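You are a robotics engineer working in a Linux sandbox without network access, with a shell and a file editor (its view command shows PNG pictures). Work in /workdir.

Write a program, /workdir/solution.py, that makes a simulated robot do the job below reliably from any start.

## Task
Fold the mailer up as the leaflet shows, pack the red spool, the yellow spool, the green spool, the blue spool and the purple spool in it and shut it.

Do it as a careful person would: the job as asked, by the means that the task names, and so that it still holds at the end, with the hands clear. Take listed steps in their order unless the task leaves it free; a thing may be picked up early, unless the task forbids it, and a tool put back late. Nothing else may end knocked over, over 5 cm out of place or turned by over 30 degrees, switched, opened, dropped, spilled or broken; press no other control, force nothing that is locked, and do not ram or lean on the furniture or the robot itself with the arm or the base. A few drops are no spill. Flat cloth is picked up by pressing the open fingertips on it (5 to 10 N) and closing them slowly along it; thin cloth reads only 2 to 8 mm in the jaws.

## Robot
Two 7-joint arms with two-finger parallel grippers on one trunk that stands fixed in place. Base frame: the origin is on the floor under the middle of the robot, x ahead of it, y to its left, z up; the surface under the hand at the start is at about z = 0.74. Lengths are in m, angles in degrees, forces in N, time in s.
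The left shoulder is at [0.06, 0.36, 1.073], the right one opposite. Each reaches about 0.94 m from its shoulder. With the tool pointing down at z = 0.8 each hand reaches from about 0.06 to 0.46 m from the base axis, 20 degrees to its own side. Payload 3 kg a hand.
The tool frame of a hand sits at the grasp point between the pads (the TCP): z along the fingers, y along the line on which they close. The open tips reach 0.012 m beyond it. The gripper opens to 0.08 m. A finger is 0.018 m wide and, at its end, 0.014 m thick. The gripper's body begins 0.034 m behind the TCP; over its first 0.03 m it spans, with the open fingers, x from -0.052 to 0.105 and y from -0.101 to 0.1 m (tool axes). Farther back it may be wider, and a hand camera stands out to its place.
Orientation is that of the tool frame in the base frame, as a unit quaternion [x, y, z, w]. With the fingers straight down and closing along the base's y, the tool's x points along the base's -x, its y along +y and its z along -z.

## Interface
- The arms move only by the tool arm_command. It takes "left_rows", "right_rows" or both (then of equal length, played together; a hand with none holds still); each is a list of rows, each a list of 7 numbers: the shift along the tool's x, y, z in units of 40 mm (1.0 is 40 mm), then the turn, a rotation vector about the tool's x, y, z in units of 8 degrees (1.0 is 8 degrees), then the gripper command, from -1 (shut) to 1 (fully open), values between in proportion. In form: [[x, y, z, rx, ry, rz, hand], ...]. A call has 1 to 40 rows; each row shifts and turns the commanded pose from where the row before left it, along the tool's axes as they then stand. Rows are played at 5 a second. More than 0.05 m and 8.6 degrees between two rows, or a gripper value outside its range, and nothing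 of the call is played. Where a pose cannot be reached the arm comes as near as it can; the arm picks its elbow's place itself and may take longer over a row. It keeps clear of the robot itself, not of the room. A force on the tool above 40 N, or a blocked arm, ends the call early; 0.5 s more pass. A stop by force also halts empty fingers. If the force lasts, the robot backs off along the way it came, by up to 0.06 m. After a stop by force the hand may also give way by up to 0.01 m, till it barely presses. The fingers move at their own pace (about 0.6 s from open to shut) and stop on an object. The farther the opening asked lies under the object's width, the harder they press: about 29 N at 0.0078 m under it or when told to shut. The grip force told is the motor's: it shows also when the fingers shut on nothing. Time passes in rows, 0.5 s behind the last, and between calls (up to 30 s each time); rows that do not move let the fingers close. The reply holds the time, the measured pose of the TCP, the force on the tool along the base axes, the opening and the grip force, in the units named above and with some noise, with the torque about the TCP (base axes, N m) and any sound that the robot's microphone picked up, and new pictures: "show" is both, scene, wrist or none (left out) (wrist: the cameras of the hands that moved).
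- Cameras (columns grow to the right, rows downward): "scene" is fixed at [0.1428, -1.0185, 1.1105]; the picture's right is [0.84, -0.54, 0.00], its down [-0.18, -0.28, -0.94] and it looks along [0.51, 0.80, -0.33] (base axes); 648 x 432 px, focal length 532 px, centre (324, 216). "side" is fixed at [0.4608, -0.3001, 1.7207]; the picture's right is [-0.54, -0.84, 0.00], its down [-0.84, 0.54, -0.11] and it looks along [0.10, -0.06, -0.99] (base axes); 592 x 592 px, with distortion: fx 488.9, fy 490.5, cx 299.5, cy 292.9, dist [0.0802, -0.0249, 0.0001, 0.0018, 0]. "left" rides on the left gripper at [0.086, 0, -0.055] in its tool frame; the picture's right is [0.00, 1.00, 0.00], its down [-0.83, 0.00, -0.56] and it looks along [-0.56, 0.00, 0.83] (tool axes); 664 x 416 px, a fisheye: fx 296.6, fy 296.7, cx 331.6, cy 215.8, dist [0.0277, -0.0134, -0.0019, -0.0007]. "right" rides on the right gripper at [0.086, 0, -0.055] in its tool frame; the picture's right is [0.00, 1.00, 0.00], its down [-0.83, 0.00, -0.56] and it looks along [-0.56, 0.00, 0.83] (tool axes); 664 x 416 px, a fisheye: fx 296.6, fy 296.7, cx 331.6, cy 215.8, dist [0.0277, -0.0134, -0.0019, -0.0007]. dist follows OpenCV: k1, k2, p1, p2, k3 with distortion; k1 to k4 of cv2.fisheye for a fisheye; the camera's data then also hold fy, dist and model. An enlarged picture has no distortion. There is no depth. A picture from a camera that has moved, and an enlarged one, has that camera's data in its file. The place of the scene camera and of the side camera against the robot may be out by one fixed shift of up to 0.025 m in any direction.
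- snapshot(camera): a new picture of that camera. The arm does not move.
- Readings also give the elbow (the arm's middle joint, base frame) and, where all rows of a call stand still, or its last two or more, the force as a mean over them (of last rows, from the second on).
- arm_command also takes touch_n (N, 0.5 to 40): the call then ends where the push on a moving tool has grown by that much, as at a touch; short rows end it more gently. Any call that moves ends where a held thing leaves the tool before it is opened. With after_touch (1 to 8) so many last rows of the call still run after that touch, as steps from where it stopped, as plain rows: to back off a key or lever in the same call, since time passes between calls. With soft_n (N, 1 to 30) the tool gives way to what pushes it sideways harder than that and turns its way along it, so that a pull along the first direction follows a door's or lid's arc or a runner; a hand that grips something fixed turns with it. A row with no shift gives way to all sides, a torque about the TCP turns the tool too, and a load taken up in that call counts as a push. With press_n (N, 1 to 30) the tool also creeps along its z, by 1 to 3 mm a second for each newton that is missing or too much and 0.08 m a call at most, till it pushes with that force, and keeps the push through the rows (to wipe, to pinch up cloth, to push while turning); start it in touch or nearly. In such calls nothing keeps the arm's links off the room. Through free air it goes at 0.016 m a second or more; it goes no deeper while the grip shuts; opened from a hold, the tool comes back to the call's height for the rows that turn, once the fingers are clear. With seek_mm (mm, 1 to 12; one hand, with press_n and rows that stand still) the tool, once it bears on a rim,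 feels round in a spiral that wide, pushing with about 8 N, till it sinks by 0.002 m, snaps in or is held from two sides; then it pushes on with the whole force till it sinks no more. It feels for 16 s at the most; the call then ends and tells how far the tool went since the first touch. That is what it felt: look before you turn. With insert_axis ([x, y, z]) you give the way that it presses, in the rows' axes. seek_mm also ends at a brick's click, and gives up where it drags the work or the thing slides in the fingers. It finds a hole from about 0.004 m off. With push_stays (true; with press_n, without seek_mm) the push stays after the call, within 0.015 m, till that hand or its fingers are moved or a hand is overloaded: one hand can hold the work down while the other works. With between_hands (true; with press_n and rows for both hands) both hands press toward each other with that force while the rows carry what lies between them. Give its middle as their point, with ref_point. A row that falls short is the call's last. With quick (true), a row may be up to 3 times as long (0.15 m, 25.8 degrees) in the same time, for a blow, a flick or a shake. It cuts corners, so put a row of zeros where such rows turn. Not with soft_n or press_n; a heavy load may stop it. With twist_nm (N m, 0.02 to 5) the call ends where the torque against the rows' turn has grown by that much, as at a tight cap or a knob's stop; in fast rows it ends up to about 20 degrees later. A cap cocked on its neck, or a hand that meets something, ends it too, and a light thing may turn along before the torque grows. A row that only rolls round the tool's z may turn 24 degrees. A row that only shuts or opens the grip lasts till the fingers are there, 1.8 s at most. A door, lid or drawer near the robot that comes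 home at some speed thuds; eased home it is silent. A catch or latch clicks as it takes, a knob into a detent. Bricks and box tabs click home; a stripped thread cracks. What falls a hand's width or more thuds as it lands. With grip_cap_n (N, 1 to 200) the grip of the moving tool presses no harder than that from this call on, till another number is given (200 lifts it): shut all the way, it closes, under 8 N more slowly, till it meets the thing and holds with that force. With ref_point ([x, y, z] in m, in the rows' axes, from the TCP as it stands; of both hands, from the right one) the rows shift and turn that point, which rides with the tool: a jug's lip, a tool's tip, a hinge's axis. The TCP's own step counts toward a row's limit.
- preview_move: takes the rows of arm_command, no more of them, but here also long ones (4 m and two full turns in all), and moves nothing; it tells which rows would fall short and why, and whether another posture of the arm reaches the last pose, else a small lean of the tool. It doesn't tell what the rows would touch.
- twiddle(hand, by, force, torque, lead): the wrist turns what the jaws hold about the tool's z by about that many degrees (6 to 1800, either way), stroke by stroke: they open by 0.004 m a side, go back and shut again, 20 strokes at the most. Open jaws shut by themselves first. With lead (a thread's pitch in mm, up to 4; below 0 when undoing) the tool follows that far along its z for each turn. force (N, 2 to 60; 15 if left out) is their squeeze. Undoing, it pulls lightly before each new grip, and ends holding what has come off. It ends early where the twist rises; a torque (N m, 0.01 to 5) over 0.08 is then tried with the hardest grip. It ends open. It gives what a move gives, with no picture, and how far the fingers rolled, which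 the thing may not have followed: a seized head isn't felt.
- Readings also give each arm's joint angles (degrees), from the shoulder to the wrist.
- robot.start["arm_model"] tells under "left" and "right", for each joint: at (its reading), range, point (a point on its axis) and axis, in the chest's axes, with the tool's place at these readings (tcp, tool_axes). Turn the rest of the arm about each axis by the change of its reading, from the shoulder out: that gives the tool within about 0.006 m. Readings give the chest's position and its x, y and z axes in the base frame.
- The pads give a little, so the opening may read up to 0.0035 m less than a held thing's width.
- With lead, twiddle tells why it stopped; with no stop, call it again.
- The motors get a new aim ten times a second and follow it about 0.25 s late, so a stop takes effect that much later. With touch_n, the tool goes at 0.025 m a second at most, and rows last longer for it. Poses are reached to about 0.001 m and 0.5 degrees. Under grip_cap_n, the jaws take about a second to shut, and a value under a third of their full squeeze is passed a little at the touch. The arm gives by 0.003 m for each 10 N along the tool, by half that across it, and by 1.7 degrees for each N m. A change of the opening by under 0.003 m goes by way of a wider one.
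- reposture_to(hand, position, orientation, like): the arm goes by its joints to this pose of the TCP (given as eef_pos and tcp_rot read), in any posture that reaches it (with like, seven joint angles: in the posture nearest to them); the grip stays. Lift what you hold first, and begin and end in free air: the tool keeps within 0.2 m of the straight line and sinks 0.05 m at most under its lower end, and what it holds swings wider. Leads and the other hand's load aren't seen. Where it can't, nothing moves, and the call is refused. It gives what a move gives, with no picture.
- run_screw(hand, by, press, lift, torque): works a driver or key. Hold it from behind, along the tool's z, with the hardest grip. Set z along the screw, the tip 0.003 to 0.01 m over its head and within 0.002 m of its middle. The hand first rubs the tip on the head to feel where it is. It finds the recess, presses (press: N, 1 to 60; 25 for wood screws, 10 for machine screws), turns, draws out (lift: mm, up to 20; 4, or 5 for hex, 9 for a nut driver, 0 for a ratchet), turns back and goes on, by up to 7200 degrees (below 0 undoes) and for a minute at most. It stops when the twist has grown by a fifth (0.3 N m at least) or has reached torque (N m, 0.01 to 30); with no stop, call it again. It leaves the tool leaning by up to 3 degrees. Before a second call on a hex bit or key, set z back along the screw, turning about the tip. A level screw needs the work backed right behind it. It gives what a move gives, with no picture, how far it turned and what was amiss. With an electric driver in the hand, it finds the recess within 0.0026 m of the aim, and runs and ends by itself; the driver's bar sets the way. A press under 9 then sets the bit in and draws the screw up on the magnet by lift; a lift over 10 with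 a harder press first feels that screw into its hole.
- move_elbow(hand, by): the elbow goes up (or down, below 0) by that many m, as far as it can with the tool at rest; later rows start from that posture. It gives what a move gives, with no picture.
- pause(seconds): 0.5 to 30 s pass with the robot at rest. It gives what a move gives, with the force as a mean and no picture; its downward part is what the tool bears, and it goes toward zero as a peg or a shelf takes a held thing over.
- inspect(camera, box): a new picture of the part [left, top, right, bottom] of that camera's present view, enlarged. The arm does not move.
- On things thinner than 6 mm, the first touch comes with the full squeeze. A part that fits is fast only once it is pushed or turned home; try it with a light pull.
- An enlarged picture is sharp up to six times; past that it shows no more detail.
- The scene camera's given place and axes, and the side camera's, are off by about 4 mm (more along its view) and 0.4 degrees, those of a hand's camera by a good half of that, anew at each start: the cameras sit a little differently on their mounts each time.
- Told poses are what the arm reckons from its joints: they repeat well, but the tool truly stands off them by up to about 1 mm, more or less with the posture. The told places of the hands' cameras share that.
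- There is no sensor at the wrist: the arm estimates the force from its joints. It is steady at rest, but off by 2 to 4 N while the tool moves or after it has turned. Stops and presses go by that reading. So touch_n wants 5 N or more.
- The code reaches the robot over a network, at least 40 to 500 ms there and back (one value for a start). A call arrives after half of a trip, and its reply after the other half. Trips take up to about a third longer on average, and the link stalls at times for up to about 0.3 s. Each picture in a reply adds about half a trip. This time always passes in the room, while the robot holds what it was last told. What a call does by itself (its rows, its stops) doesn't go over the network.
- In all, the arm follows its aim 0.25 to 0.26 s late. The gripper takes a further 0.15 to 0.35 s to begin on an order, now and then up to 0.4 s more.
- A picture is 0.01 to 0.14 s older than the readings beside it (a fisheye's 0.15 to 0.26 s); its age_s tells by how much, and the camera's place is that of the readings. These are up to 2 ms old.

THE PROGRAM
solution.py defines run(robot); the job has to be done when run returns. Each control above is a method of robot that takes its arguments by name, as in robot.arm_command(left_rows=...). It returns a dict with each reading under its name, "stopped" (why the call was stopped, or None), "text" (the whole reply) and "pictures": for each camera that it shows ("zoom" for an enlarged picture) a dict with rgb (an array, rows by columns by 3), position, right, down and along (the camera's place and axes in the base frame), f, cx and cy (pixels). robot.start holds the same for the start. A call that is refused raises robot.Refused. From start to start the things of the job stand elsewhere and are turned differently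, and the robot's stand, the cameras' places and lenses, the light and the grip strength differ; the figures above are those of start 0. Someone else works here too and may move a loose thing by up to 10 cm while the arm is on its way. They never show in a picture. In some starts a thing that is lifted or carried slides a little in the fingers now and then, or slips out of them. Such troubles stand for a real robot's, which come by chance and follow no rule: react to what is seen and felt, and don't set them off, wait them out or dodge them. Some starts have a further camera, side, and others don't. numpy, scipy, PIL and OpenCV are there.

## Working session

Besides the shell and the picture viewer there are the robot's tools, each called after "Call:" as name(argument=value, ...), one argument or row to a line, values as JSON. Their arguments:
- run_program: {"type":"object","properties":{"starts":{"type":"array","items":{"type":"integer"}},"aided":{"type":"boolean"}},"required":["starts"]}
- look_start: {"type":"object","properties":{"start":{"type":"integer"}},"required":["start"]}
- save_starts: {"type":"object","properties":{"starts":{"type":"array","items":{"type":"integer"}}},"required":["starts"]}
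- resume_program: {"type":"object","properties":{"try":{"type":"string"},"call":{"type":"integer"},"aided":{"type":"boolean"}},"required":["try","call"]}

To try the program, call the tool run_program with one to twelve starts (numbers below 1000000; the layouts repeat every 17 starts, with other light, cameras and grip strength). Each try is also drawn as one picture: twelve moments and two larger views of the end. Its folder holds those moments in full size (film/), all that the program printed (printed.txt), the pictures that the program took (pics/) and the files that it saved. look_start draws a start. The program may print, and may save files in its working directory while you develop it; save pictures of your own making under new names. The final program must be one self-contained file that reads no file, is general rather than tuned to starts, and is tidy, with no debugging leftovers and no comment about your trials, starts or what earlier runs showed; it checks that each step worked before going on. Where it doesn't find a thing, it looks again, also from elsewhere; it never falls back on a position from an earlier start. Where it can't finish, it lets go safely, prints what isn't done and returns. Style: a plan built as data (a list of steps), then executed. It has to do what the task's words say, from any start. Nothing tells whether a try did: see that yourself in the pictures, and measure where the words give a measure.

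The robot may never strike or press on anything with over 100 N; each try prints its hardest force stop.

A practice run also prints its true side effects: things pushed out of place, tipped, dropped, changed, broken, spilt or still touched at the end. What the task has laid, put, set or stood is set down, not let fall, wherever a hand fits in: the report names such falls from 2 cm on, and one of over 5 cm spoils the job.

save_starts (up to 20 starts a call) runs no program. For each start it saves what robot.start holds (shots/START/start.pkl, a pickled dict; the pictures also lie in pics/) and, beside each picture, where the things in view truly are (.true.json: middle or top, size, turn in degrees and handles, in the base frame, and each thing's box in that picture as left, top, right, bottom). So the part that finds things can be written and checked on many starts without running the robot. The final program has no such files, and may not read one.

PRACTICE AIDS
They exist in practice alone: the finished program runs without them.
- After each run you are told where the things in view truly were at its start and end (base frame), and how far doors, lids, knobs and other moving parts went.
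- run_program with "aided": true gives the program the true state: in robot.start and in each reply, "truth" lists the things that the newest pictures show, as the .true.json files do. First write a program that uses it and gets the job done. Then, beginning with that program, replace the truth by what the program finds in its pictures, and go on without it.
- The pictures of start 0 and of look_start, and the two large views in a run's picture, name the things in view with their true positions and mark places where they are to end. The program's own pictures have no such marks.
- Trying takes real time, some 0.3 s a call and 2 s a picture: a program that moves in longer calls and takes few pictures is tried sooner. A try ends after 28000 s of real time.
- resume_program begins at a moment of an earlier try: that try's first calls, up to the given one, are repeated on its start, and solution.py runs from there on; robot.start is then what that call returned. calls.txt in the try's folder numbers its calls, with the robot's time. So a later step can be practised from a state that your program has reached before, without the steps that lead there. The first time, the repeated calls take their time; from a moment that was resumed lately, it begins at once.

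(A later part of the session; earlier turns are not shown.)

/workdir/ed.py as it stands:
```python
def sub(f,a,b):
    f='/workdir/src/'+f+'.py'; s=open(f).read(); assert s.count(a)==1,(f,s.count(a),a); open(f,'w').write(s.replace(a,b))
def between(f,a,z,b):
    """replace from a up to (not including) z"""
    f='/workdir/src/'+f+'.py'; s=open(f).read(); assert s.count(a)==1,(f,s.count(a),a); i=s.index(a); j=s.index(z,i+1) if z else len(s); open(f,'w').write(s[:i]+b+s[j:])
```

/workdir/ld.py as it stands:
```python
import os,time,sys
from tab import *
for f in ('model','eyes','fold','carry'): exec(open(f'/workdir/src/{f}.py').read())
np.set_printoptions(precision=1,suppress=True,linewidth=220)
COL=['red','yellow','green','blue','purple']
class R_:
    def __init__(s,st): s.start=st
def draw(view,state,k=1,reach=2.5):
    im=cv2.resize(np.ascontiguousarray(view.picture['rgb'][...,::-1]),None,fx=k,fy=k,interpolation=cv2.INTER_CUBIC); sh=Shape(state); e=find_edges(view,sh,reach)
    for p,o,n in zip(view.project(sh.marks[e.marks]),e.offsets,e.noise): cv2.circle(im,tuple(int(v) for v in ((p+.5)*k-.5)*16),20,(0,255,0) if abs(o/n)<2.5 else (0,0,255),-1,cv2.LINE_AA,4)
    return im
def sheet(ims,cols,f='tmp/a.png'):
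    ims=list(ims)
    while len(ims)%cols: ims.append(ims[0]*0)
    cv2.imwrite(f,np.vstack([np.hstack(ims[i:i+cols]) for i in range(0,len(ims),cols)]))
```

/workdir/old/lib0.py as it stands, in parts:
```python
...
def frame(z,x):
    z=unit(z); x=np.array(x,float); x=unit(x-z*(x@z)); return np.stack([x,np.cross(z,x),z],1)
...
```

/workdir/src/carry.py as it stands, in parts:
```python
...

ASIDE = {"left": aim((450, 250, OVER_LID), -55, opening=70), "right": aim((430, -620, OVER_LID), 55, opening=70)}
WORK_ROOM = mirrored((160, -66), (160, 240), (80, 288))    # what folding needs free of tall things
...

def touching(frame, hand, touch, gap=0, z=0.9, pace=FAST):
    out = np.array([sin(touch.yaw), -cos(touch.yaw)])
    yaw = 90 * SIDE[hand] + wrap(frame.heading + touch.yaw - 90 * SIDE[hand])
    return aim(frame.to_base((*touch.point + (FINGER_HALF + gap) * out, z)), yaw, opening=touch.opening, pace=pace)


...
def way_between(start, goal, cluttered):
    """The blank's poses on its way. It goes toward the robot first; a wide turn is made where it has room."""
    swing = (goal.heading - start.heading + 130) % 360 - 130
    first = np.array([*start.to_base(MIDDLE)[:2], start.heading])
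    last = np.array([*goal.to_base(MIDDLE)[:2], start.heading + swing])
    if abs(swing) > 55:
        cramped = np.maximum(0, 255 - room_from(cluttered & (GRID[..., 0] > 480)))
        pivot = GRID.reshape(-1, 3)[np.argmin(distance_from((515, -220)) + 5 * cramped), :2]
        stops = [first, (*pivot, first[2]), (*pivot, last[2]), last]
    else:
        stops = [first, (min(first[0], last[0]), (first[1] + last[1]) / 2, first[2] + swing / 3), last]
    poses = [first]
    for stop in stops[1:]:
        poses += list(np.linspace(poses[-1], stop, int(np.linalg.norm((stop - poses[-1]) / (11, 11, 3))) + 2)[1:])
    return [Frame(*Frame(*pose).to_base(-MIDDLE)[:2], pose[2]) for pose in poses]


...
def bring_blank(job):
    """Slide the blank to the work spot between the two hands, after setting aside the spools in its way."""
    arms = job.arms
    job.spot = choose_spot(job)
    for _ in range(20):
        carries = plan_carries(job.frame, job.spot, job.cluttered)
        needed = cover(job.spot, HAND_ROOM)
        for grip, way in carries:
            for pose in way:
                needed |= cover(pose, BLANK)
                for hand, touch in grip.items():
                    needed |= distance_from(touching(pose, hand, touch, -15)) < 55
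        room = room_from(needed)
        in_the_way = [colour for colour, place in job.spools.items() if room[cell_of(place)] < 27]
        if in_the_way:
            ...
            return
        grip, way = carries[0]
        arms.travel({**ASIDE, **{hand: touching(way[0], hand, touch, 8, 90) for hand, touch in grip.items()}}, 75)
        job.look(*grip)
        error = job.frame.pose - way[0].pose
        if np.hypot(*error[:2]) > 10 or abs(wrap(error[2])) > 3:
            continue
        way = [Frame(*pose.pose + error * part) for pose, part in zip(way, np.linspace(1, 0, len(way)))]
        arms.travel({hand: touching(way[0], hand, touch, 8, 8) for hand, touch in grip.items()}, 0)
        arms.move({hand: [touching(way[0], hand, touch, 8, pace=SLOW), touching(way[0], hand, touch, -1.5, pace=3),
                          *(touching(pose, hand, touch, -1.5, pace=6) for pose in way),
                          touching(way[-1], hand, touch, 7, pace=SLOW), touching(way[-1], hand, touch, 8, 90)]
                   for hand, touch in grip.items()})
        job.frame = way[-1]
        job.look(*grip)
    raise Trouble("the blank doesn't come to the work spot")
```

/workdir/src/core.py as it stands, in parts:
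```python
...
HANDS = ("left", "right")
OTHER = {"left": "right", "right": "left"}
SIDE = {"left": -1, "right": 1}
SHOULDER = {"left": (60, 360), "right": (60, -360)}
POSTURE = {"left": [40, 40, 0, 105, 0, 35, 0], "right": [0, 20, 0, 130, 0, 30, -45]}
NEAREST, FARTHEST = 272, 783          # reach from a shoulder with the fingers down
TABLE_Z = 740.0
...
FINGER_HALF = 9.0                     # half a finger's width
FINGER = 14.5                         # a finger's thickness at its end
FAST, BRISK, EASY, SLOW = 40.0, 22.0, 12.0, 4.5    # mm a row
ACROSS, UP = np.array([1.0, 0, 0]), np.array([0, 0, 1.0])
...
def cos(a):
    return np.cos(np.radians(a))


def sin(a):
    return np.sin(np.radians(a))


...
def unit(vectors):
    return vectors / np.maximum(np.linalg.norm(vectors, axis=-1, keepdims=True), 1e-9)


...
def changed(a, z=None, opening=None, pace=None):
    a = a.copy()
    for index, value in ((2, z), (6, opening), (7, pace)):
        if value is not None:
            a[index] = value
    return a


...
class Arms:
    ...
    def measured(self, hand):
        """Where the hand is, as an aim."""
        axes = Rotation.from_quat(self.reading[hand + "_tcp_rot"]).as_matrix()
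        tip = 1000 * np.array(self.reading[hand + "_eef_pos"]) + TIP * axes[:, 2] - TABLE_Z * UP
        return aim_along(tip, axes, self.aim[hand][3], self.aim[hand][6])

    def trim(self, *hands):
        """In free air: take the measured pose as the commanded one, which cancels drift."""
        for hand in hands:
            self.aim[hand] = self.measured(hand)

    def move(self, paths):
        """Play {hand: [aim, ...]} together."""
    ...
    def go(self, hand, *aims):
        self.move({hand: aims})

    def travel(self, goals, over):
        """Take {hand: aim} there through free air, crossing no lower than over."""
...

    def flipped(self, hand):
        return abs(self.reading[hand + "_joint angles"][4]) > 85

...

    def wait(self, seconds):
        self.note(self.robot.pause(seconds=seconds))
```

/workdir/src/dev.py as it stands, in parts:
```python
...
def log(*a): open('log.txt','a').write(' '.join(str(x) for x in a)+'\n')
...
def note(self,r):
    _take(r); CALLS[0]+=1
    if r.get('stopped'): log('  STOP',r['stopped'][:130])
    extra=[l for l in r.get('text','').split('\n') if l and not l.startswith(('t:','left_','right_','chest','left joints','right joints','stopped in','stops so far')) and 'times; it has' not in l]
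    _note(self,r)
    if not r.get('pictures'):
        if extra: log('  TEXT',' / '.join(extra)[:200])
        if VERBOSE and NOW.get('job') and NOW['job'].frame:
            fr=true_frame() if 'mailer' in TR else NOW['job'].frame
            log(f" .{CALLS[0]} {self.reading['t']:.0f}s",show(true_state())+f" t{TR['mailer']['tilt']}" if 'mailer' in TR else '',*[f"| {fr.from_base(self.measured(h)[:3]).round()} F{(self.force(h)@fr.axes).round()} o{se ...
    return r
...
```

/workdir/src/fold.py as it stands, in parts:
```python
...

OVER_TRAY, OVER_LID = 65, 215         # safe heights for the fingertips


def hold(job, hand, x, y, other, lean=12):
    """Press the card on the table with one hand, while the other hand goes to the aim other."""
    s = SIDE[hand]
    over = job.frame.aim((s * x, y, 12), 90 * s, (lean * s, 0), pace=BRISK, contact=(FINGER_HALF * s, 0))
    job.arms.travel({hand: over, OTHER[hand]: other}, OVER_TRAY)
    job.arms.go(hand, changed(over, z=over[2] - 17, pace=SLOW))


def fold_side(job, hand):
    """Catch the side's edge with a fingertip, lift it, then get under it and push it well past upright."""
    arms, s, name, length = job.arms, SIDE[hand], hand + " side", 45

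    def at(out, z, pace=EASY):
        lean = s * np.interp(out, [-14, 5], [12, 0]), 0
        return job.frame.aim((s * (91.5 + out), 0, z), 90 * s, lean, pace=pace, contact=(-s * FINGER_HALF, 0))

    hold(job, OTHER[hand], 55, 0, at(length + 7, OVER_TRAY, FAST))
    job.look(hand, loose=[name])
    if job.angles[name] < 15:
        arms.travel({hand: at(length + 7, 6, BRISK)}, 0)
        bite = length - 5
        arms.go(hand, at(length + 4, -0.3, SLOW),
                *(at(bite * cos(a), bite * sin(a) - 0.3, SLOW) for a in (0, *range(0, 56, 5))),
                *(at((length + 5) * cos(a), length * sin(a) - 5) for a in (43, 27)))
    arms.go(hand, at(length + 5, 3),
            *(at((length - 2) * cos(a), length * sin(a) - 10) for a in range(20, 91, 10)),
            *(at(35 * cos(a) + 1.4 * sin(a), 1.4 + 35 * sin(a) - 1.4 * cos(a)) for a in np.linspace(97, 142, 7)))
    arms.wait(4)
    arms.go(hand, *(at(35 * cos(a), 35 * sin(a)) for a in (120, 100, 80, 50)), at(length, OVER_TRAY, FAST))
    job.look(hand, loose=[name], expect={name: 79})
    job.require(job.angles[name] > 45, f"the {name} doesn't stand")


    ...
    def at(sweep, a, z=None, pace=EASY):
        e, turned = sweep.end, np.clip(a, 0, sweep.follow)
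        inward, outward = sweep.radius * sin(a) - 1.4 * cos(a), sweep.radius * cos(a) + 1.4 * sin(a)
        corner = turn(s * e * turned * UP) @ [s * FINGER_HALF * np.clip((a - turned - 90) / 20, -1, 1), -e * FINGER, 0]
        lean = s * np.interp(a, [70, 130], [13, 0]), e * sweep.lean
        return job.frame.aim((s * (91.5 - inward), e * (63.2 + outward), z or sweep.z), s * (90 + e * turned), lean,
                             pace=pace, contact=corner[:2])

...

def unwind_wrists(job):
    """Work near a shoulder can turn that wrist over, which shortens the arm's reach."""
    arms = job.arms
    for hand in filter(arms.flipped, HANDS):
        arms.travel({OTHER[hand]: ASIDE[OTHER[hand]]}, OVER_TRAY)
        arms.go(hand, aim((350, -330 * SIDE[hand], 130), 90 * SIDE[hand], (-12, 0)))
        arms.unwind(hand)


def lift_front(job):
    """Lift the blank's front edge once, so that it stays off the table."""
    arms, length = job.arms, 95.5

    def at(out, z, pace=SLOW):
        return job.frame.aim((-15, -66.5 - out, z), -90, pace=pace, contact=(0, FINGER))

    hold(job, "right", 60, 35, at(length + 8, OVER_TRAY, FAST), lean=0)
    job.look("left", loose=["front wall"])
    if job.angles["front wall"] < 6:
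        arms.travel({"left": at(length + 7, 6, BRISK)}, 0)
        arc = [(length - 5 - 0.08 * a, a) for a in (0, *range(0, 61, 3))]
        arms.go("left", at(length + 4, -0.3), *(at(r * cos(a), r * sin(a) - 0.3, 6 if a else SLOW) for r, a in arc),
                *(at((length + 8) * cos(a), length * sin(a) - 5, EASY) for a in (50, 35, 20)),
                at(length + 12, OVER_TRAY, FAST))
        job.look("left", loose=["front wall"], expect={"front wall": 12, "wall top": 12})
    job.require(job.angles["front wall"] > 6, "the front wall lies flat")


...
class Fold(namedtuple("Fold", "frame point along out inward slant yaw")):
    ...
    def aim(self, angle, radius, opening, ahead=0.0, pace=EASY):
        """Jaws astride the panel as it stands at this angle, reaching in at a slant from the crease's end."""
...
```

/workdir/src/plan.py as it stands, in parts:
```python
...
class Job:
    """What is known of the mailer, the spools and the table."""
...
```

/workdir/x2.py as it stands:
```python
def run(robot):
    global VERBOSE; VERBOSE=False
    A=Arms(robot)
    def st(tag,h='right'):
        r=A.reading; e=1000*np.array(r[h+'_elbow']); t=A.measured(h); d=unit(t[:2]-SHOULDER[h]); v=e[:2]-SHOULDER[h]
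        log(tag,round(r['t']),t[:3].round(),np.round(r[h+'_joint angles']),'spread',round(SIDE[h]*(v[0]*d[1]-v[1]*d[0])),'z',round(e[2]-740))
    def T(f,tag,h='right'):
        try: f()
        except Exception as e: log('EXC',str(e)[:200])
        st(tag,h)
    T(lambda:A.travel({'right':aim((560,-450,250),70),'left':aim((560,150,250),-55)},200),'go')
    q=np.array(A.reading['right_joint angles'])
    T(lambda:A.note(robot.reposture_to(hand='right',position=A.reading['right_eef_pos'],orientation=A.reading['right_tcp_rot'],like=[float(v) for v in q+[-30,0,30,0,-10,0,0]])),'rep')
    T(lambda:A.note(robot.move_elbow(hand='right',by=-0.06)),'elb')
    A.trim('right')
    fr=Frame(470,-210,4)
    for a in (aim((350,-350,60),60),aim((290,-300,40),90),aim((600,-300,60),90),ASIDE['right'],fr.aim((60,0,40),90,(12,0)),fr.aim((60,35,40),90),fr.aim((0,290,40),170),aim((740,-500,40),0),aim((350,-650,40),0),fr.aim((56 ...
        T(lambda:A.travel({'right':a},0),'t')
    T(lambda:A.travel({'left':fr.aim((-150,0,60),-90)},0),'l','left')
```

Call:
run_program(
  starts=[26],
  aided=true,
)

```text
start 26: the program ran to its end; ended at 45 s after 16 calls; force stops 0; side effects: none; picture: runs/042_start26/film.png
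truly, at the start (base frame, m): mailer middle [0.538, -0.371, 0.741], turned -69.0 degrees; red spool middle [0.544, -0.568, 0.751], turned -3.0 degrees; mailer inside top [0.539, -0.371, 0.743], turned -69.0 degrees; yellow spool middle [0.657, -0.544, 0.751], turned -110.0 degrees; green spool middle [0.42, -0.554, 0.751], turned 93.0 degrees; blue spool middle [0.515, -0.116, 0.751], turned 23.0 degrees; purple spool middle [0.619, -0.074, 0.751], turned -94.0 degrees; mailer inner wall middle [0.406, -0.421, 0.741], turned to 0.0 degrees (shut 90.0, open 0.0); mailer wall top middle [0.43, -0.412, 0.741], turned to -0.0 degrees (shut 90.0, open 0.0); mailer front wall middle [0.454, -0.403, 0.741], turned to -0.0 degrees (shut 90.0, open 0.0); mailer right front ear middle [0.492, -0.51, 0.741], turned to -0.0 degrees (shut 90.0, open 0.0); mailer right side middle [0.578, -0.478, 0.741], turned to 0.0 degrees (shut 90.0, open 0.0); mailer left front ear middle [0.412, -0.297, 0.741], turned to -0.0 degrees (shut 90.0, open 0.0); mailer left side middle [0.497, -0.264, 0.741], turned to 0.0 degrees (shut 90.0, open 0.0); mailer back wall middle [0.621, -0.34, 0.741], turned to -0.0 degrees (shut 90.0, open 0.0); mailer right back ear middle [0.661, -0.447, 0.741], turned to 0.0 degrees (shut 90.0, open 0.0)
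truly, at the end (base frame, m): mailer middle [0.538, -0.371, 0.741], turned -69.0 degrees; red spool middle [0.544, -0.568, 0.751], turned -3.0 degrees; mailer inside top [0.539, -0.371, 0.743], turned -69.0 degrees; yellow spool middle [0.657, -0.544, 0.751], turned -110.0 degrees; green spool middle [0.42, -0.554, 0.751], turned 93.0 degrees; blue spool middle [0.515, -0.116, 0.751], turned 23.0 degrees; purple spool middle [0.619, -0.074, 0.751], turned -94.0 degrees; mailer left side middle [0.497, -0.264, 0.741], turned to 0.0 degrees (shut 90.0, open 0.0); mailer left front ear middle [0.412, -0.297, 0.741], turned to -0.0 degrees (shut 90.0, open 0.0); mailer left back ear middle [0.581, -0.233, 0.741], turned to 0.0 degrees (shut 90.0, open 0.0); mailer front wall middle [0.454, -0.403, 0.741], turned to -0.0 degrees (shut 90.0, open 0.0); mailer wall top middle [0.43, -0.412, 0.741], turned to -0.0 degrees (shut 90.0, open 0.0); mailer back wall middle [0.621, -0.34, 0.741], turned to -0.0 degrees (shut 90.0, open 0.0); mailer inner wall middle [0.406, -0.421, 0.741], turned to 0.0 degrees (shut 90.0, open 0.0); mailer left lid wing middle [0.666, -0.212, 0.741], turned to 0.0 degrees (shut 90.0, open 0.0); mailer lid middle [0.7, -0.31, 0.741], turned to -0.0 degrees (shut 90.0, open 0.0)
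truly, parts that move: mailer inner wall turns from 90 (shut) to 0 (open) degrees: 0 at the start, 0 to 0 on the way, 0 at the end; mailer wall top turns from 90 (shut) to 0 (open) degrees: -0 at the start, -0 to -0 on the way, -0 at the end; mailer front wall turns from 90 (shut) to 0 (open) degrees: -0 at the start, -0 to -0 on the way, -0 at the end; mailer right front ear turns from 90 (shut) to 0 (open) degrees: -0 at the start, -0 to -0 on the way, -0 at the end; mailer right side turns from 90 (shut) to 0 (open) degrees: 0 at the start, 0 to 0 on the way, 0 at the end; mailer left front ear turns from 90 (shut) to 0 (open) degrees: -0 at the start, -0 to -0 on the way, -0 at the end; mailer left side turns from 90 (shut) to 0 (open) degrees: 0 at the start, 0 to 0 on the way, 0 at the end; mailer back wall turns from 90 (shut) to 0 (open) degrees: -0 at the start, -0 to -0 on the way, -0 at the end
```

```bash
cd /workdir && ./lg 042 | cut -c1-250
```

```text
go 3 [560 -450 249] [-7 -2 -3 132 -0 50 -80] spread 0 z 652
rep 5 [560 -450 250] [-32 -2 22 132 1 50 -81] spread -5 z 652
elb 7 [560 -449 250] [-100 -36 84 129 41 62 -110] spread -177 z 594
t 10 [350 -351 60] [-74 -34 99 167 79 34 -110] spread -202 z 587
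t 12 [290 -300 40] [-60 -28 105 173 91 27 -135] spread -182 z 603
t 14 [600 -300 59] [-110 -52 117 123 66 51 -125] spread -211 z 496
t 18 [430 -620 215] [-117 -44 80 140 51 62 -127] spread -218 z 570
t 20 [474 -269 39] [-99 -40 116 144 81 48 -143] spread -191 z 550
t 22 [510 -267 41] [-96 -49 116 138 74 44 -131] spread -228 z 514
t 25 [759 -192 39] [-131 -66 130 79 54 60 -186] spread -128 z 411
t 31 [741 -499 41] [-145 -75 114 86 72 68 -44] spread -177 z 382
t 34 [349 -649 40] [-139 -61 107 146 86 57 -98] spread -283 z 464
t 38 [702 -249 59] [-139 -58 129 96 84 80 -138] spread -97 z 458
t 40 [481 -359 41] [-100 -50 112 144 78 46 -145] spread -244 z 513
t 42 [474 -270 39] [-97 -43 114 144 82 50 -143] spread -202 z 541
l 45 [459 -61 60] [45 29 2 120 -2 30 -38] spread 4 z 568
```

```bash
cd /workdir && python3 - <<'E'
from ed import *
between('core','    def flipped(self','    def wait(','''    def spread(self):
        """How far the right elbow stands out to the side of the line from shoulder to hand."""
        way = unit(self.measured("right")[:2] - SHOULDER["right"])
        return (1000 * np.array(self.reading["right_elbow"][:2]) - SHOULDER["right"]) @ (way[1], -way[0])

    def feel_table(self, aims):
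        """Take {hand: aim} down till the fingertips touch the table, and tell at what height each hand finds it."""
        self.travel({hand: changed(a, z=4, pace=BRISK) for hand, a in aims.items()}, 0)
        self.move({hand: [changed(a, z=-2.2, pace=CREEP)] for hand, a in aims.items()})
        return {hand: self.measured(hand)[2] for hand in aims}

''')
sub('core','''POSTURE = {"left": [40, 40, 0, 105, 0, 35, 0], "right": [0, 20, 0, 130, 0, 30, -45]}
''','')
sub('core','FAST, BRISK, EASY, SLOW = 40.0, 22.0, 12.0, 4.5 ','FAST, BRISK, EASY, SLOW, CREEP = 40.0, 22.0, 12.0, 4.5, 1.6 ')
between('fold','def unwind_wrists','def lift_front','''def spread_elbow(job):
    """Keep the right elbow well out: the forearms then pass each other, and that wrist can't turn over."""
    arms, robot = job.arms, job.arms.robot
    if arms.spread() < 110:
        arms.travel({"right": ASIDE["right"]}, OVER_LID)
        robot.move_elbow(hand="right", by=0.15)
        robot.reposture_to(hand="right", position=arms.reading["right_eef_pos"],
                           orientation=arms.reading["right_tcp_rot"], like=[-65, 12, 42, 125, -11, 46, -62])
        arms.note(robot.move_elbow(hand="right", by=-0.06))
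        arms.trim("right")


''')
sub('plan','unwind_wrists(job)','spread_elbow(job)')
sub('carry','aim((450, 250, OVER_LID), -55, opening=70), "right": aim((430, -620, OVER_LID), 55, opening=70)','aim((520, 200, OVER_LID), -55, opening=70), "right": aim((590, -620, OVER_LID), 55, opening=70)')
sub('fold','''    over = job.frame.aim((s * x, y, 12), 90 * s, (lean * s, 0), pace=BRISK, contact=(FINGER_HALF * s, 0))
    job.arms.travel({hand: over, OTHER[hand]: other}, OVER_TRAY)
    job.arms.go(hand, changed(over, z=over[2] - 17, pace=SLOW))
''','''    over = job.frame.aim((s * x, y, 7), 90 * s, (lean * s, 0), pace=BRISK, contact=(FINGER_HALF * s, 0))
    job.arms.travel({hand: over, OTHER[hand]: other}, OVER_TRAY)
    job.arms.go(hand, changed(over, z=over[2] - 7, pace=CREEP), changed(over, z=over[2] - 12, pace=SLOW))
''')
sub('fold','''        arms.travel({hand: at(length + 7, 6, BRISK)}, 0)
        bite = length - 5
        arms.go(hand, at(length + 4, -0.3, SLOW),
                *(at(bite * cos(a), bite * sin(a) - 0.3, SLOW) for a in (0, *range(0, 56, 5))),
''','''        level, bite = arms.feel_table({hand: at(length + 6, 0)})[hand] + SKIM, length - 5
        arms.go(hand, *[at(length + 6, level)] * 2,
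                *(at(bite * cos(a), bite * sin(a) + level, SLOW) for a in (0, *range(0, 56, 5))),
''')
sub('fold','''        arms.travel({"left": at(length + 7, 6, BRISK)}, 0)
''','''        level = arms.feel_table({"left": at(length + 6, 0)})["left"] + SKIM
''')
sub('fold','''        arms.go("left", at(length + 4, -0.3), *(at(r * cos(a), r * sin(a) - 0.3, 6 if a else SLOW) for r, a in arc),
''','''        arms.go("left", *[at(length + 6, level)] * 2,
                *(at(r * cos(a), r * sin(a) + level, 6 if a else SLOW) for r, a in arc),
''')
sub('fold','''OVER_TRAY, OVER_LID = 65, 215         # safe heights for the fingertips
''','''OVER_TRAY, OVER_LID = 65, 215         # safe heights for the fingertips
SKIM = 0.4                            # a fingertip that pushes the card's edge stays this far off the table
''')
sub('carry','gap=0, z=0.9, pace=FAST','gap=0, z=0, pace=FAST')
between('carry','        arms.travel({hand: touching(way[0], hand, touch, 8, 8)','        job.frame = way[-1]','''        levels = arms.feel_table({hand: touching(way[0], hand, touch, 7) for hand, touch in grip.items()})
        stages = [(way[0], 7, SLOW), (way[0], 7, SLOW), (way[0], -2.5, 3), *((pose, -2.5, 6) for pose in way), (way[-1], 7, SLOW)]
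        arms.move({hand: [*(touching(pose, hand, touch, gap, levels[hand] + SKIM + 0.2, pace) for pose, gap, pace in stages),
                          touching(way[-1], hand, touch, 8, 90)] for hand, touch in grip.items()})
''')
sub('dev',"j{self.reading[h+'_joint angles'][4]:.0f}\" for h in HANDS])","j{self.reading[h+'_joint angles'][4]:.0f}\" for h in HANDS],f'e{self.spread():.0f}')")
s=open('x2.py').read()
i=s.index("    q=np.array"); j=s.index("    A.trim('right')")
s=s[:i]+"    J=Job(robot); J.arms=A; T(lambda:spread_elbow(J),'spread')\n"+s[j:]
open('x2.py','w').write(s)
E
grep -n "CALLS\[0\]+=1" src/dev.py; ./mk x2.py
```

```text
25:    _take(r); CALLS[0]+=1
```

Call:
run_program(
  starts=[26],
  aided=true,
)

```text
start 26: the program ran to its end; ended at 48 s after 18 calls; force stops 0; side effects: none; picture: runs/043_start26/film.png
truly, at the start (base frame, m): mailer middle [0.538, -0.371, 0.741], turned -69.0 degrees; red spool middle [0.544, -0.568, 0.751], turned -3.0 degrees; mailer inside top [0.539, -0.371, 0.743], turned -69.0 degrees; yellow spool middle [0.657, -0.544, 0.751], turned -110.0 degrees; green spool middle [0.42, -0.554, 0.751], turned 93.0 degrees; blue spool middle [0.515, -0.116, 0.751], turned 23.0 degrees; purple spool middle [0.619, -0.074, 0.751], turned -94.0 degrees; mailer inner wall middle [0.406, -0.421, 0.741], turned to 0.0 degrees (shut 90.0, open 0.0); mailer wall top middle [0.43, -0.412, 0.741], turned to -0.0 degrees (shut 90.0, open 0.0); mailer front wall middle [0.454, -0.403, 0.741], turned to -0.0 degrees (shut 90.0, open 0.0); mailer right front ear middle [0.492, -0.51, 0.741], turned to -0.0 degrees (shut 90.0, open 0.0); mailer right side middle [0.578, -0.478, 0.741], turned to 0.0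 degrees (shut 90.0, open 0.0); mailer left front ear middle [0.412, -0.297, 0.741], turned to -0.0 degrees (shut 90.0, open 0.0); mailer left side middle [0.497, -0.264, 0.741], turned to 0.0 degrees (shut 90.0, open 0.0); mailer back wall middle [0.621, -0.34, 0.741], turned to -0.0 degrees (shut 90.0, open 0.0); mailer right back ear middle [0.661, -0.447, 0.741], turned to 0.0 degrees (shut 90.0, open 0.0)
truly, at the end (base frame, m): mailer middle [0.538, -0.371, 0.741], turned -69.0 degrees; red spool middle [0.544, -0.568, 0.751], turned -3.0 degrees; mailer inside top [0.539, -0.371, 0.743], turned -69.0 degrees; yellow spool middle [0.657, -0.544, 0.751], turned -110.0 degrees; green spool middle [0.42, -0.554, 0.751], turned 93.0 degrees; blue spool middle [0.515, -0.116, 0.751], turned 23.0 degrees; purple spool middle [0.619, -0.074, 0.751], turned -94.0 degrees; mailer left side middle [0.497, -0.264, 0.741], turned to 0.0 degrees (shut 90.0, open 0.0); mailer left front ear middle [0.412, -0.297, 0.741], turned to -0.0 degrees (shut 90.0, open 0.0); mailer left back ear middle [0.581, -0.233, 0.741], turned to 0.0 degrees (shut 90.0, open 0.0); mailer front wall middle [0.454, -0.403, 0.741], turned to -0.0 degrees (shut 90.0, open 0.0); mailer wall top middle [0.43, -0.412, 0.741], turned to -0.0 degrees (shut 90.0, open 0.0); mailer back wall middle [0.621, -0.34, 0.741], turned to -0.0 degrees (shut 90.0, open 0.0); mailer inner wall middle [0.406, -0.421, 0.741], turned to 0.0 degrees (shut 90.0, open 0.0); mailer left lid wing middle [0.666, -0.212, 0.741], turned to 0.0 degrees (shut 90.0, open 0.0); mailer lid middle [0.7, -0.31, 0.741], turned to -0.0 degrees (shut 90.0, open 0.0)
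truly, parts that move: mailer inner wall turns from 90 (shut) to 0 (open) degrees: 0 at the start, 0 to 0 on the way, 0 at the end; mailer wall top turns from 90 (shut) to 0 (open) degrees: -0 at the start, -0 to -0 on the way, -0 at the end; mailer front wall turns from 90 (shut) to 0 (open) degrees: -0 at the start, -0 to -0 on the way, -0 at the end; mailer right front ear turns from 90 (shut) to 0 (open) degrees: -0 at the start, -0 to -0 on the way, -0 at the end; mailer right side turns from 90 (shut) to 0 (open) degrees: 0 at the start, 0 to 0 on the way, 0 at the end; mailer left front ear turns from 90 (shut) to 0 (open) degrees: -0 at the start, -0 to -0 on the way, -0 at the end; mailer left side turns from 90 (shut) to 0 (open) degrees: 0 at the start, 0 to 0 on the way, 0 at the end; mailer back wall turns from 90 (shut) to 0 (open) degrees: -0 at the start, -0 to -0 on the way, -0 at the end
```

```bash
cd /workdir && ./lg 043 | cut -c1-250
```

```text
go 3 [560 -450 249] [-7 -2 -3 132 -0 50 -80] spread 0 z 652
spread 10 [589 -621 215] [-92 41 75 113 -45 63 -52] spread 170 z 558
t 14 [351 -348 60] [-100 4 92 173 -31 8 -36] spread 37 z 648
 TEXT right hand out of reach, approached as far as the arm can: row 2 (row 2: the arm would meet the robot's body; short by 0.014 m and 5.0 degrees)
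EXC a pose is out of reach
t 15 [346 -345 59] [-100 4 93 174 -33 8 -37] spread 38 z 648
t 18 [600 -300 59] [-40 35 43 125 -42 36 -55] spread 127 z 556
t 20 [590 -620 216] [-69 20 46 116 -18 51 -69] spread 67 z 612
t 24 [473 -270 38] [-46 27 45 150 -30 14 -68] spread 134 z 589
t 25 [509 -267 40] [-28 24 33 142 -38 21 -55] spread 89 z 592
t 28 [759 -190 39] [-16 62 41 80 -45 56 -139] spread 107 z 429
t 34 [738 -500 39] [-22 48 12 91 -13 42 -4] spread 36 z 487
t 37 [350 -650 42] [-57 15 10 153 -12 13 -36] spread 21 z 617
t 41 [702 -248 59] [-44 60 52 101 -9 42 -95] spread 204 z 445
t 44 [480 -359 40] [-35 19 28 149 -34 16 -69] spread 66 z 608
t 45 [474 -270 41] [-42 25 44 150 -21 13 -75] spread 119 z 595
l 48 [459 -60 60] [45 29 1 120 -2 30 -38] spread 3 z 568
```

```bash
cd /workdir && cat t2.py; sed -i 's/NEAREST, FARTHEST = 272, 783 /NEAREST, FARTHEST = 318, 783 /' src/core.py; python3 t2.py 2>&1 | cut -c1-220
```

```text
exec(open("ld.py").read())
exec(open('src/plan.py').read())
ims=[]
class FA:
    def __init__(s): s.aim={h:aim((0,0,0)) for h in HANDS}
    def travel(s,*a): pass
    def move(s,p):
        for h in p:
            cv2.polylines(im,[np.int32([cell_of(a)[::-1] for a in p[h]])],False,(0,0,0) if h=='left' else (255,0,0),2)
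        out.append(f"carry{''.join(h[0] for h in p)}{len(p[h])}")
def pick(job,hand,colour,yaw): out.append(f"{hand[0]}:{colour}@{grip_yaw(job,hand,colour,yaw)}")
def put(job,hand,colour,way,goal): cv2.arrowedLine(im,cell_of(job.spools[colour])[::-1],cell_of(goal)[::-1],(200,0,200),2)
for n in range(17):
    s=pickle.load(open(f'shots/{n}/start.pkl','rb')); T=truth(n); m=T['mailer']; job=Job(R_(s)); job.frame=Frame(m['centre'][0]*1e3,m['centre'][1]*1e3,m['yaw']+90)
    V=[View(h,s['pictures'][h],dict(job.arms.aim)) for h in HANDS]; job.spools=find_spools(V,COL); job.cluttered=find_clutter(V,(room_from(cover(job.frame, BLANK)) < 6) | job.spool_cells(radius=30))
    im=np.full((*GRID.shape[:2],3),220,'u1'); im[job.cluttered]=(0,0,200); im[cover(job.frame,BLANK)]=(150,220,150); im[job.spool_cells()]=(0,150,255)
    job.arms=FA(); job.look=lambda *a:None; job.look_at_spools=lambda h:None; out=[]; t=time.time()
    try: bring_blank(job)
    except Trouble as e: out.append(str(e))
    c=cover(job.spot,BLANK); im[c]=im[c]*.7
    print(n,job.spot.pose,*out,round(time.time()-t,1)); ims.append(np.ascontiguousarray(im[::-1,::-1])); cv2.putText(ims[-1],str(n),(5,20),0,.6,(0,0,0),2)
sheet(ims,6)
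Traceback (most recent call last):
  File "/workdir/t2.py", line 18, in <module>
    try: bring_blank(job)
         ~~~~~~~~~~~^^^^^
  File "<string>", line 183, in bring_blank
AttributeError: 'FA' object has no attribute 'feel_table'
```

```bash
cd /workdir && python3 - <<'E'
s=open('t2.py').read()
s=s.replace("    def travel(s,*a): pass\n","    def travel(s,*a): pass\n    def feel_table(s,a): return {h:0 for h in a}\n    def flipped(s,*h): return False\n")
s=s.replace("""out.append(f"carry{''.join(h[0] for h in p)}{len(p[h])}")""","""out.append({70:'S',0:'F',76:'E'}[p[h][0][6]]*len(p)+f"{len(p[h])}")""")
open('t2.py','w').write(s)
E
python3 t2.py 2>&1 | cut -c1-200
```

```text
0 [ 495. -200.    4.] l:purple@-45 r:blue@45 SS32 S13 SS12 S13 SS12 S13 SS12 S13 SS12 S13 SS12 S13 SS12 S13 SS12 S13 SS12 S13 the blank doesn't come to the work spot 0.8
1 [ 485. -200.    4.] l:purple@-45 r:blue@45 r:red@45 SS28 0.1
2 [ 495. -230.    0.] l:purple@-45 r:blue@45 r:yellow@30 r:green@45 S13 FF10 S13 FF9 SS22 0.3
3 [ 455. -210.    4.] l:purple@-45 l:blue@-45 r:red@45 r:green@45 SS23 0.1
4 [ 495. -200.    4.] l:blue@-45 l:purple@-45 FF15 SS18 0.1
5 [ 495. -200.    4.] l:blue@-45 l:purple@-45 SS27 0.1
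6 [ 485. -220.    0.] r:purple@45 r:blue@45 r:red@45 SS26 0.1
7 [ 495. -220.    4.] l:purple@-45 l:blue@-45 r:yellow@45 FF15 SS18 0.1
8 [ 495. -200.    4.] l:purple@-45 l:blue@-45 SS26 0.1
9 [ 495. -200.    4.] l:purple@-45 l:blue@-45 SS24 0.1
10 [ 495. -200.    4.] l:purple@-45 r:blue@45 r:red@45 r:green@45 FF17 SS22 0.2
11 [ 495. -200.    4.] l:purple@-45 l:blue@-45 r:green@45 r:yellow@30 SS23 0.1
12 [ 475. -230.    4.] l:blue@-45 r:purple@45 SS23 0.1
13 [ 495. -200.    4.] l:purple@-45 l:blue@-45 SS26 0.1
14 [ 465. -280.    4.] l:purple@-45 l:blue@-45 r:yellow@30 S13 SS22 0.1
15 [ 485. -180.    4.] l:blue@-30 l:purple@-45 r:yellow@45 r:green@45 SS25 0.1
16 [ 495. -200.    4.] l:blue@-45 r:purple@45 SS37 S13 SS12 S13 SS12 S13 SS12 S13 SS12 S13 SS12 S13 SS12 S13 SS12 S13 SS12 S13 the blank doesn't come to the work spot 0.8
```

```bash
cd /workdir && sed -i 's/distance_from((515, -220))/distance_from((535, -220))/' src/carry.py; for n in 318 310; do sed -i -E "s/NEAREST, FARTHEST = [0-9]+, 783 /NEAREST, FARTHEST = $n, 783 /" src/core.py; python3 t2.py 2>&1 | grep -E '^(0|2|16) ' | cut -c1-120; done
```

```text
0 [ 495. -200.    4.] l:purple@-45 r:blue@45 SS32 EE37 SS23 0.3
2 [ 495. -230.    0.] l:purple@-45 r:blue@45 r:yellow@30 r:green@45 S13 FF10 S13 FF9 SS22 0.3
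16 [ 495. -200.    4.] l:blue@-45 r:purple@45 SS38 EE37 SS23 0.3
0 [ 495. -200.    4.] l:purple@-45 r:blue@45 SS32 EE37 SS23 0.3
2 [ 495. -230.    0.] l:purple@-45 r:blue@45 r:green@45 FF8 S13 FF10 S13 FF9 SS20 0.2
16 [ 495. -200.    4.] l:blue@-45 r:purple@45 SS38 EE37 SS23 0.3
```

```bash
cd /workdir && sed -i -E "s/NEAREST, FARTHEST = [0-9]+, 783 /NEAREST, FARTHEST = 316, 783 /" src/core.py && python3 - <<'E'
from ed import *
between('core','    def spread(self','    def feel_table(','''    def twist(self):
        """The right forearm's roll. It goes below zero as the elbow goes out."""
        return self.reading["right_joint angles"][4]

''')
between('fold','def spread_elbow','def lift_front','''def unwind_wrist(job):
    """Work near the right shoulder can turn that wrist over, which shortens the arm's reach."""
    arms = job.arms
    if not -105 < arms.twist() < 60:
        arms.travel({"left": ASIDE["left"]}, OVER_TRAY)
        arms.go("right", aim((380, -340, 130), 90, (-12, 0)))
        arms.note(arms.robot.reposture_to(hand="right", position=arms.reading["right_eef_pos"],
                                          orientation=arms.reading["right_tcp_rot"], like=[0, 0, 0, 160, 0, 20, -80]))
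        arms.trim("right")


''')
sub('plan','spread_elbow(job)','unwind_wrist(job)')
between('fold','''    over = job.frame.aim((s * x, y, 7)''','def fold_side','''
    def at(z, pace, lean=lean):
        return job.frame.aim((s * x, y, z), 90 * s, (lean * s, 0), pace=pace, contact=(FINGER_HALF * s, 0))

    arms.travel({hand: at(30, BRISK, 12)}, OVER_TRAY)
    if hand == "right" and arms.twist() > -55:
        arms.note(arms.robot.move_elbow(hand=hand, by=-0.02 - min(arms.twist() + 55, 55) / 1000))
    arms.travel({hand: at(7, BRISK), OTHER[hand]: changed(other, z=max(other[2], OVER_TRAY))}, 0)
    arms.go(hand, at(0, CREEP), at(-5, SLOW))


''')
sub('fold','''while the other hand goes to the aim other."""
    s = SIDE[hand]
''','''while the other hand goes to the aim other.

    The right elbow is swung out for this, so that the left wrist gets past that forearm.
    """
    arms, s = job.arms, SIDE[hand]
''')
sub('fold','''    arms.travel({hand: at(30, BRISK, 12)}, OVER_TRAY)
''','''    waiting = job.frame.aim((-s * 150, 0, other[2]), -90 * s)
    arms.travel({hand: at(30, BRISK, 12), OTHER[hand]: waiting}, OVER_TRAY)
''')
sub('fold','OTHER[hand]: changed(other, z=max(other[2], OVER_TRAY))}, 0)','OTHER[hand]: other}, 0)')
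sub('carry','''    for _ in range(20):
''','''    for _ in range(20):
        unwind_wrist(job)
''')
sub('dev',",f'e{self.spread():.0f}')",")")
sub('dev',"if extra: log(","if extra: log(")
E
./mk
```

```text
(no output)
```

Call:
run_program(
  starts=[20,26,31],
  aided=true,
)

```text
start 20: the program ran to its end; ended at 301 s after 154 calls; force stops 0; side effects: sample box inner is still touched; picture: runs/044_start20/film.png
truly, at the start (base frame, m): mailer middle [0.465, -0.346, 0.741], turned -106.0 degrees; red spool middle [0.54, -0.533, 0.751], turned -97.0 degrees; mailer inside top [0.467, -0.346, 0.743], turned -106.0 degrees; yellow spool middle [0.314, -0.585, 0.751], turned -159.0 degrees; green spool middle [0.464, -0.546, 0.751], turned -172.0 degrees; blue spool middle [0.618, -0.138, 0.751], turned 69.0 degrees; purple spool middle [0.477, -0.128, 0.751], turned -146.0 degrees; mailer right side middle [0.433, -0.456, 0.741], turned to 0.0 degrees (shut 90.0, open 0.0); mailer right back ear middle [0.519, -0.48, 0.741], turned to 0.0 degrees (shut 90.0, open 0.0); mailer right front ear middle [0.345, -0.43, 0.741], turned to -0.0 degrees (shut 90.0, open 0.0); mailer left front ear middle [0.409, -0.211, 0.741], turned to -0.0 degrees (shut 90.0, open 0.0); mailer left side middle [0.497, -0.236, 0.741], turned to 0.0 degrees (shut 90.0, open 0.0); mailer right lid wing middle [0.605, -0.494, 0.741], turned to 0.0 degrees (shut 90.0, open 0.0); mailer back wall middle [0.551, -0.371, 0.741], turned to -0.0 degrees (shut 90.0, open 0.0); mailer front wall middle [0.379, -0.321, 0.741], turned to -0.0 degrees (shut 90.0, open 0.0); mailer wall top middle [0.355, -0.314, 0.741], turned to -0.0 degrees (shut 90.0, open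 0.0)
truly, at the end (base frame, m): mailer middle [0.377, -0.254, 0.742], turned -49.0 degrees; red spool middle [0.539, -0.553, 0.751], turned -98.0 degrees; mailer inside top [0.378, -0.253, 0.743], turned -49.0 degrees; yellow spool middle [0.314, -0.585, 0.751], turned -159.0 degrees; green spool middle [0.464, -0.56, 0.751], turned -172.0 degrees; blue spool middle [0.627, -0.003, 0.751], turned 56.0 degrees; purple spool middle [0.437, -0.012, 0.751], turned 113.0 degrees; mailer right lid wing middle [0.578, -0.216, 0.742], turned to 0.8 degrees (shut 90.0, open 0.0); mailer left front ear middle [0.275, -0.25, 0.769], turned to 68.0 degrees (shut 90.0, open 0.0); mailer inner wall middle [0.302, -0.32, 0.794], turned to 33.2 degrees (shut 90.0, open 0.0); mailer lid middle [0.508, -0.14, 0.742], turned to 0.2 degrees (shut 90.0, open 0.0); mailer wall top middle [0.298, -0.324, 0.769], turned to 40.5 degrees (shut 90.0, open 0.0); mailer front wall middle [0.313, -0.311, 0.754], turned to 33.0 degrees (shut 90.0, open 0.0); mailer right back ear middle [0.473, -0.266, 0.769], turned to 87.5 degrees (shut 90.0, open 0.0); mailer lid flap middle [0.567, -0.088, 0.742], turned to 0.8 degrees (shut 90.0, open 0.0); mailer left side middle [0.314, -0.182, 0.764], turned to 77.9 degrees (shut 90.0, open 0.0)
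truly, parts that move: mailer right side turns from 90 (shut) to 0 (open) degrees: 0 at the start, -0.1 to 137.6 on the way, 78.7 at the end; mailer right back ear turns from 90 (shut) to 0 (open) degrees: 0 at the start, -6.5 to 157.3 on the way, 87.5 at the end; mailer right front ear turns from 90 (shut) to 0 (open) degrees: -0 at the start, -6.5 to 128.6 on the way, 89.3 at the end; mailer left front ear turns from 90 (shut) to 0 (open) degrees: -0 at the start, -6.4 to 128.3 on the way, 68 at the end; mailer left side turns from 90 (shut) to 0 (open) degrees: 0 at the start, -0.2 to 137.5 on the way, 77.9 at the end; mailer right lid wing turns from 90 (shut) to 0 (open) degrees: 0 at the start, 0 to 0.8 on the way, 0.8 at the end; mailer back wall turns from 90 (shut) to 0 (open) degrees: -0 at the start, -1.8 to 1.3 on the way, -0.3 at the end; mailer front wall turns from 90 (shut) to 0 (open) degrees: -0 at the start, -0 to 89.8 on the way, 33 at the end

start 26: the program ran to its end; ended at 213 s after 109 calls; force stops 1, the hardest at 40 N; side effects: none; picture: runs/044_start26/film.png
truly, at the start (base frame, m): mailer middle [0.538, -0.371, 0.741], turned -69.0 degrees; red spool middle [0.544, -0.568, 0.751], turned -3.0 degrees; mailer inside top [0.539, -0.371, 0.743], turned -69.0 degrees; yellow spool middle [0.657, -0.544, 0.751], turned -110.0 degrees; green spool middle [0.42, -0.554, 0.751], turned 93.0 degrees; blue spool middle [0.515, -0.116, 0.751], turned 23.0 degrees; purple spool middle [0.619, -0.074, 0.751], turned -94.0 degrees; mailer inner wall middle [0.406, -0.421, 0.741], turned to 0.0 degrees (shut 90.0, open 0.0); mailer wall top middle [0.43, -0.412, 0.741], turned to -0.0 degrees (shut 90.0, open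 0.0); mailer front wall middle [0.454, -0.403, 0.741], turned to -0.0 degrees (shut 90.0, open 0.0); mailer right front ear middle [0.492, -0.51, 0.741], turned to -0.0 degrees (shut 90.0, open 0.0); mailer right side middle [0.578, -0.478, 0.741], turned to 0.0 degrees (shut 90.0, open 0.0); mailer left front ear middle [0.412, -0.297, 0.741], turned to -0.0 degrees (shut 90.0, open 0.0); mailer left side middle [0.497, -0.264, 0.741], turned to 0.0 degrees (shut 90.0, open 0.0); mailer back wall middle [0.621, -0.34, 0.741], turned to -0.0 degrees (shut 90.0, open 0.0); mailer right back ear middle [0.661, -0.447, 0.741], turned to 0.0 degrees (shut 90.0, open 0.0)
truly, at the end (base frame, m): mailer middle [0.497, -0.2, 0.741], turned -87.0 degrees; red spool middle [0.544, -0.568, 0.751], turned -3.0 degrees; mailer inside top [0.499, -0.2, 0.743], turned -87.0 degrees; yellow spool middle [0.657, -0.544, 0.751], turned -110.0 degrees; green spool middle [0.42, -0.554, 0.751], turned 93.0 degrees; blue spool middle [0.516, 0.02, 0.751], turned 23.0 degrees; purple spool middle [0.6, 0.015, 0.751], turned -94.0 degrees; mailer right front ear middle [0.427, -0.274, 0.768], turned to 66.3 degrees (shut 90.0, open 0.0); mailer right side middle [0.503, -0.295, 0.764], turned to 79.4 degrees (shut 90.0, open 0.0); mailer inner wall middle [0.357, -0.208, 0.742], turned to -0.0 degrees (shut 90.0, open 0.0); mailer wall top middle [0.382, -0.207, 0.742], turned to -0.0 degrees (shut 90.0, open 0.0); mailer front wall middle [0.408, -0.205, 0.742], turned to 0.0 degrees (shut 90.0, open 0.0); mailer right back ear middle [0.565, -0.267, 0.768], turned to 89.4 degrees (shut 90.0, open 0.0); mailer left front ear middle [0.418, -0.134, 0.769], turned to 65.1 degrees (shut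 90.0, open 0.0); mailer left side middle [0.492, -0.104, 0.764], turned to 79.0 degrees (shut 90.0, open 0.0); mailer back wall middle [0.586, -0.195, 0.742], turned to 0.0 degrees (shut 90.0, open 0.0)
truly, parts that move: mailer inner wall turns from 90 (shut) to 0 (open) degrees: 0 at the start, 0 to 0 on the way, -0 at the end; mailer wall top turns from 90 (shut) to 0 (open) degrees: -0 at the start, -0 to -0 on the way, -0 at the end; mailer front wall turns from 90 (shut) to 0 (open) degrees: -0 at the start, -0 to -0 on the way, 0 at the end; mailer right front ear turns from 90 (shut) to 0 (open) degrees: -0 at the start, -7.8 to 125.4 on the way, 66.3 at the end; mailer right side turns from 90 (shut) to 0 (open) degrees: 0 at the start, -0.1 to 138.2 on the way, 79.4 at the end; mailer left front ear turns from 90 (shut) to 0 (open) degrees: -0 at the start, -8.9 to 125.7 on the way, 65.1 at the end; mailer left side turns from 90 (shut) to 0 (open) degrees: 0 at the start, -0.1 to 138.7 on the way, 79 at the end; mailer back wall turns from 90 (shut) to 0 (open) degrees: -0 at the start, -0.3 to 0.1 on the way, 0 at the end

start 31: the program ran to its end; ended at 229 s after 103 calls; force stops 0; side effects: none; picture: runs/044_start31/film.png
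truly, at the start (base frame, m): mailer middle [0.518, -0.468, 0.741], turned -58.0 degrees; red spool middle [0.35, -0.667, 0.751], turned 98.0 degrees; mailer inside top [0.519, -0.467, 0.743], turned -58.0 degrees; yellow spool middle [0.599, -0.631, 0.751], turned -66.0 degrees; green spool middle [0.665, -0.657, 0.751], turned -23.0 degrees; blue spool middle [0.525, -0.258, 0.751], turned 160.0 degrees; purple spool middle [0.599, -0.19, 0.751], turned 155.0 degrees; folded blue t-shirt middle [0.736, -0.034, 0.77], turned -89.0 degrees; folded yellow t-shirt middle [0.741, -0.028, 0.75], turned -91.0 degrees; mailer wall top middle [0.42, -0.529, 0.741], turned to -0.0 degrees (shut 90.0, open 0.0); mailer inner wall middle [0.399, -0.543, 0.741], turned to 0.0 degrees (shut 90.0, open 0.0); mailer front wall middle [0.442, -0.515, 0.741], turned to -0.0 degrees (shut 90.0, open 0.0); mailer left front ear middle [0.379, -0.42, 0.741], turned to -0.0 degrees (shut 90.0, open 0.0); mailer right front ear middle [0.501, -0.613, 0.741], turned to -0.0 degrees (shut 90.0, open 0.0); mailer left side middle [0.457, -0.371, 0.741], turned to 0.0 degrees (shut 90.0, open 0.0); mailer right side middle [0.578, -0.564, 0.741], turned to 0.0 degrees (shut 90.0, open 0.0)
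truly, at the end (base frame, m): mailer middle [0.497, -0.25, 0.741], turned -90.0 degrees; red spool middle [0.35, -0.667, 0.751], turned 98.0 degrees; mailer inside top [0.498, -0.25, 0.743], turned -90.0 degrees; yellow spool middle [0.599, -0.631, 0.751], turned -66.0 degrees; green spool middle [0.665, -0.657, 0.751], turned -23.0 degrees; blue spool middle [0.523, -0.026, 0.751], turned 161.0 degrees; purple spool middle [0.599, -0.038, 0.751], turned 154.0 degrees; mailer right front ear middle [0.423, -0.319, 0.769], turned to 68.3 degrees (shut 90.0, open 0.0); mailer wall top middle [0.382, -0.249, 0.742], turned to -0.0 degrees (shut 90.0, open 0.0); mailer right side middle [0.496, -0.346, 0.764], turned to 78.4 degrees (shut 90.0, open 0.0); mailer inner wall middle [0.356, -0.249, 0.742], turned to -0.0 degrees (shut 90.0, open 0.0); mailer front wall middle [0.408, -0.249, 0.742], turned to 0.0 degrees (shut 90.0, open 0.0); mailer left front ear middle [0.423, -0.179, 0.769], turned to 66.2 degrees (shut 90.0, open 0.0); mailer right back ear middle [0.559, -0.321, 0.769], turned to 90.7 degrees (shut 90.0, open 0.0); mailer left side middle [0.497, -0.154, 0.764], turned to 78.5 degrees (shut 90.0, open 0.0); mailer back wall middle [0.586, -0.25, 0.741], turned to 0.0 degrees (shut 90.0, open 0.0)
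truly, parts that move: mailer wall top turns from 90 (shut) to 0 (open) degrees: -0 at the start, -0 to -0 on the way, -0 at the end; mailer inner wall turns from 90 (shut) to 0 (open) degrees: 0 at the start, 0 to 0 on the way, -0 at the end; mailer front wall turns from 90 (shut) to 0 (open) degrees: -0 at the start, -0 to -0 on the way, 0 at the end; mailer left front ear turns from 90 (shut) to 0 (open) degrees: -0 at the start, -8.1 to 125.2 on the way, 66.2 at the end; mailer right front ear turns from 90 (shut) to 0 (open) degrees: -0 at the start, -6.9 to 128.8 on the way, 68.3 at the end; mailer left side turns from 90 (shut) to 0 (open) degrees: 0 at the start, 0 to 138.3 on the way, 78.5 at the end; mailer right side turns from 90 (shut) to 0 (open) degrees: 0 at the start, -0.2 to 137.8 on the way, 78.4 at the end; mailer back wall turns from 90 (shut) to 0 (open) degrees: -0 at the start, -0.2 to 0.1 on the way, 0 at the end
```

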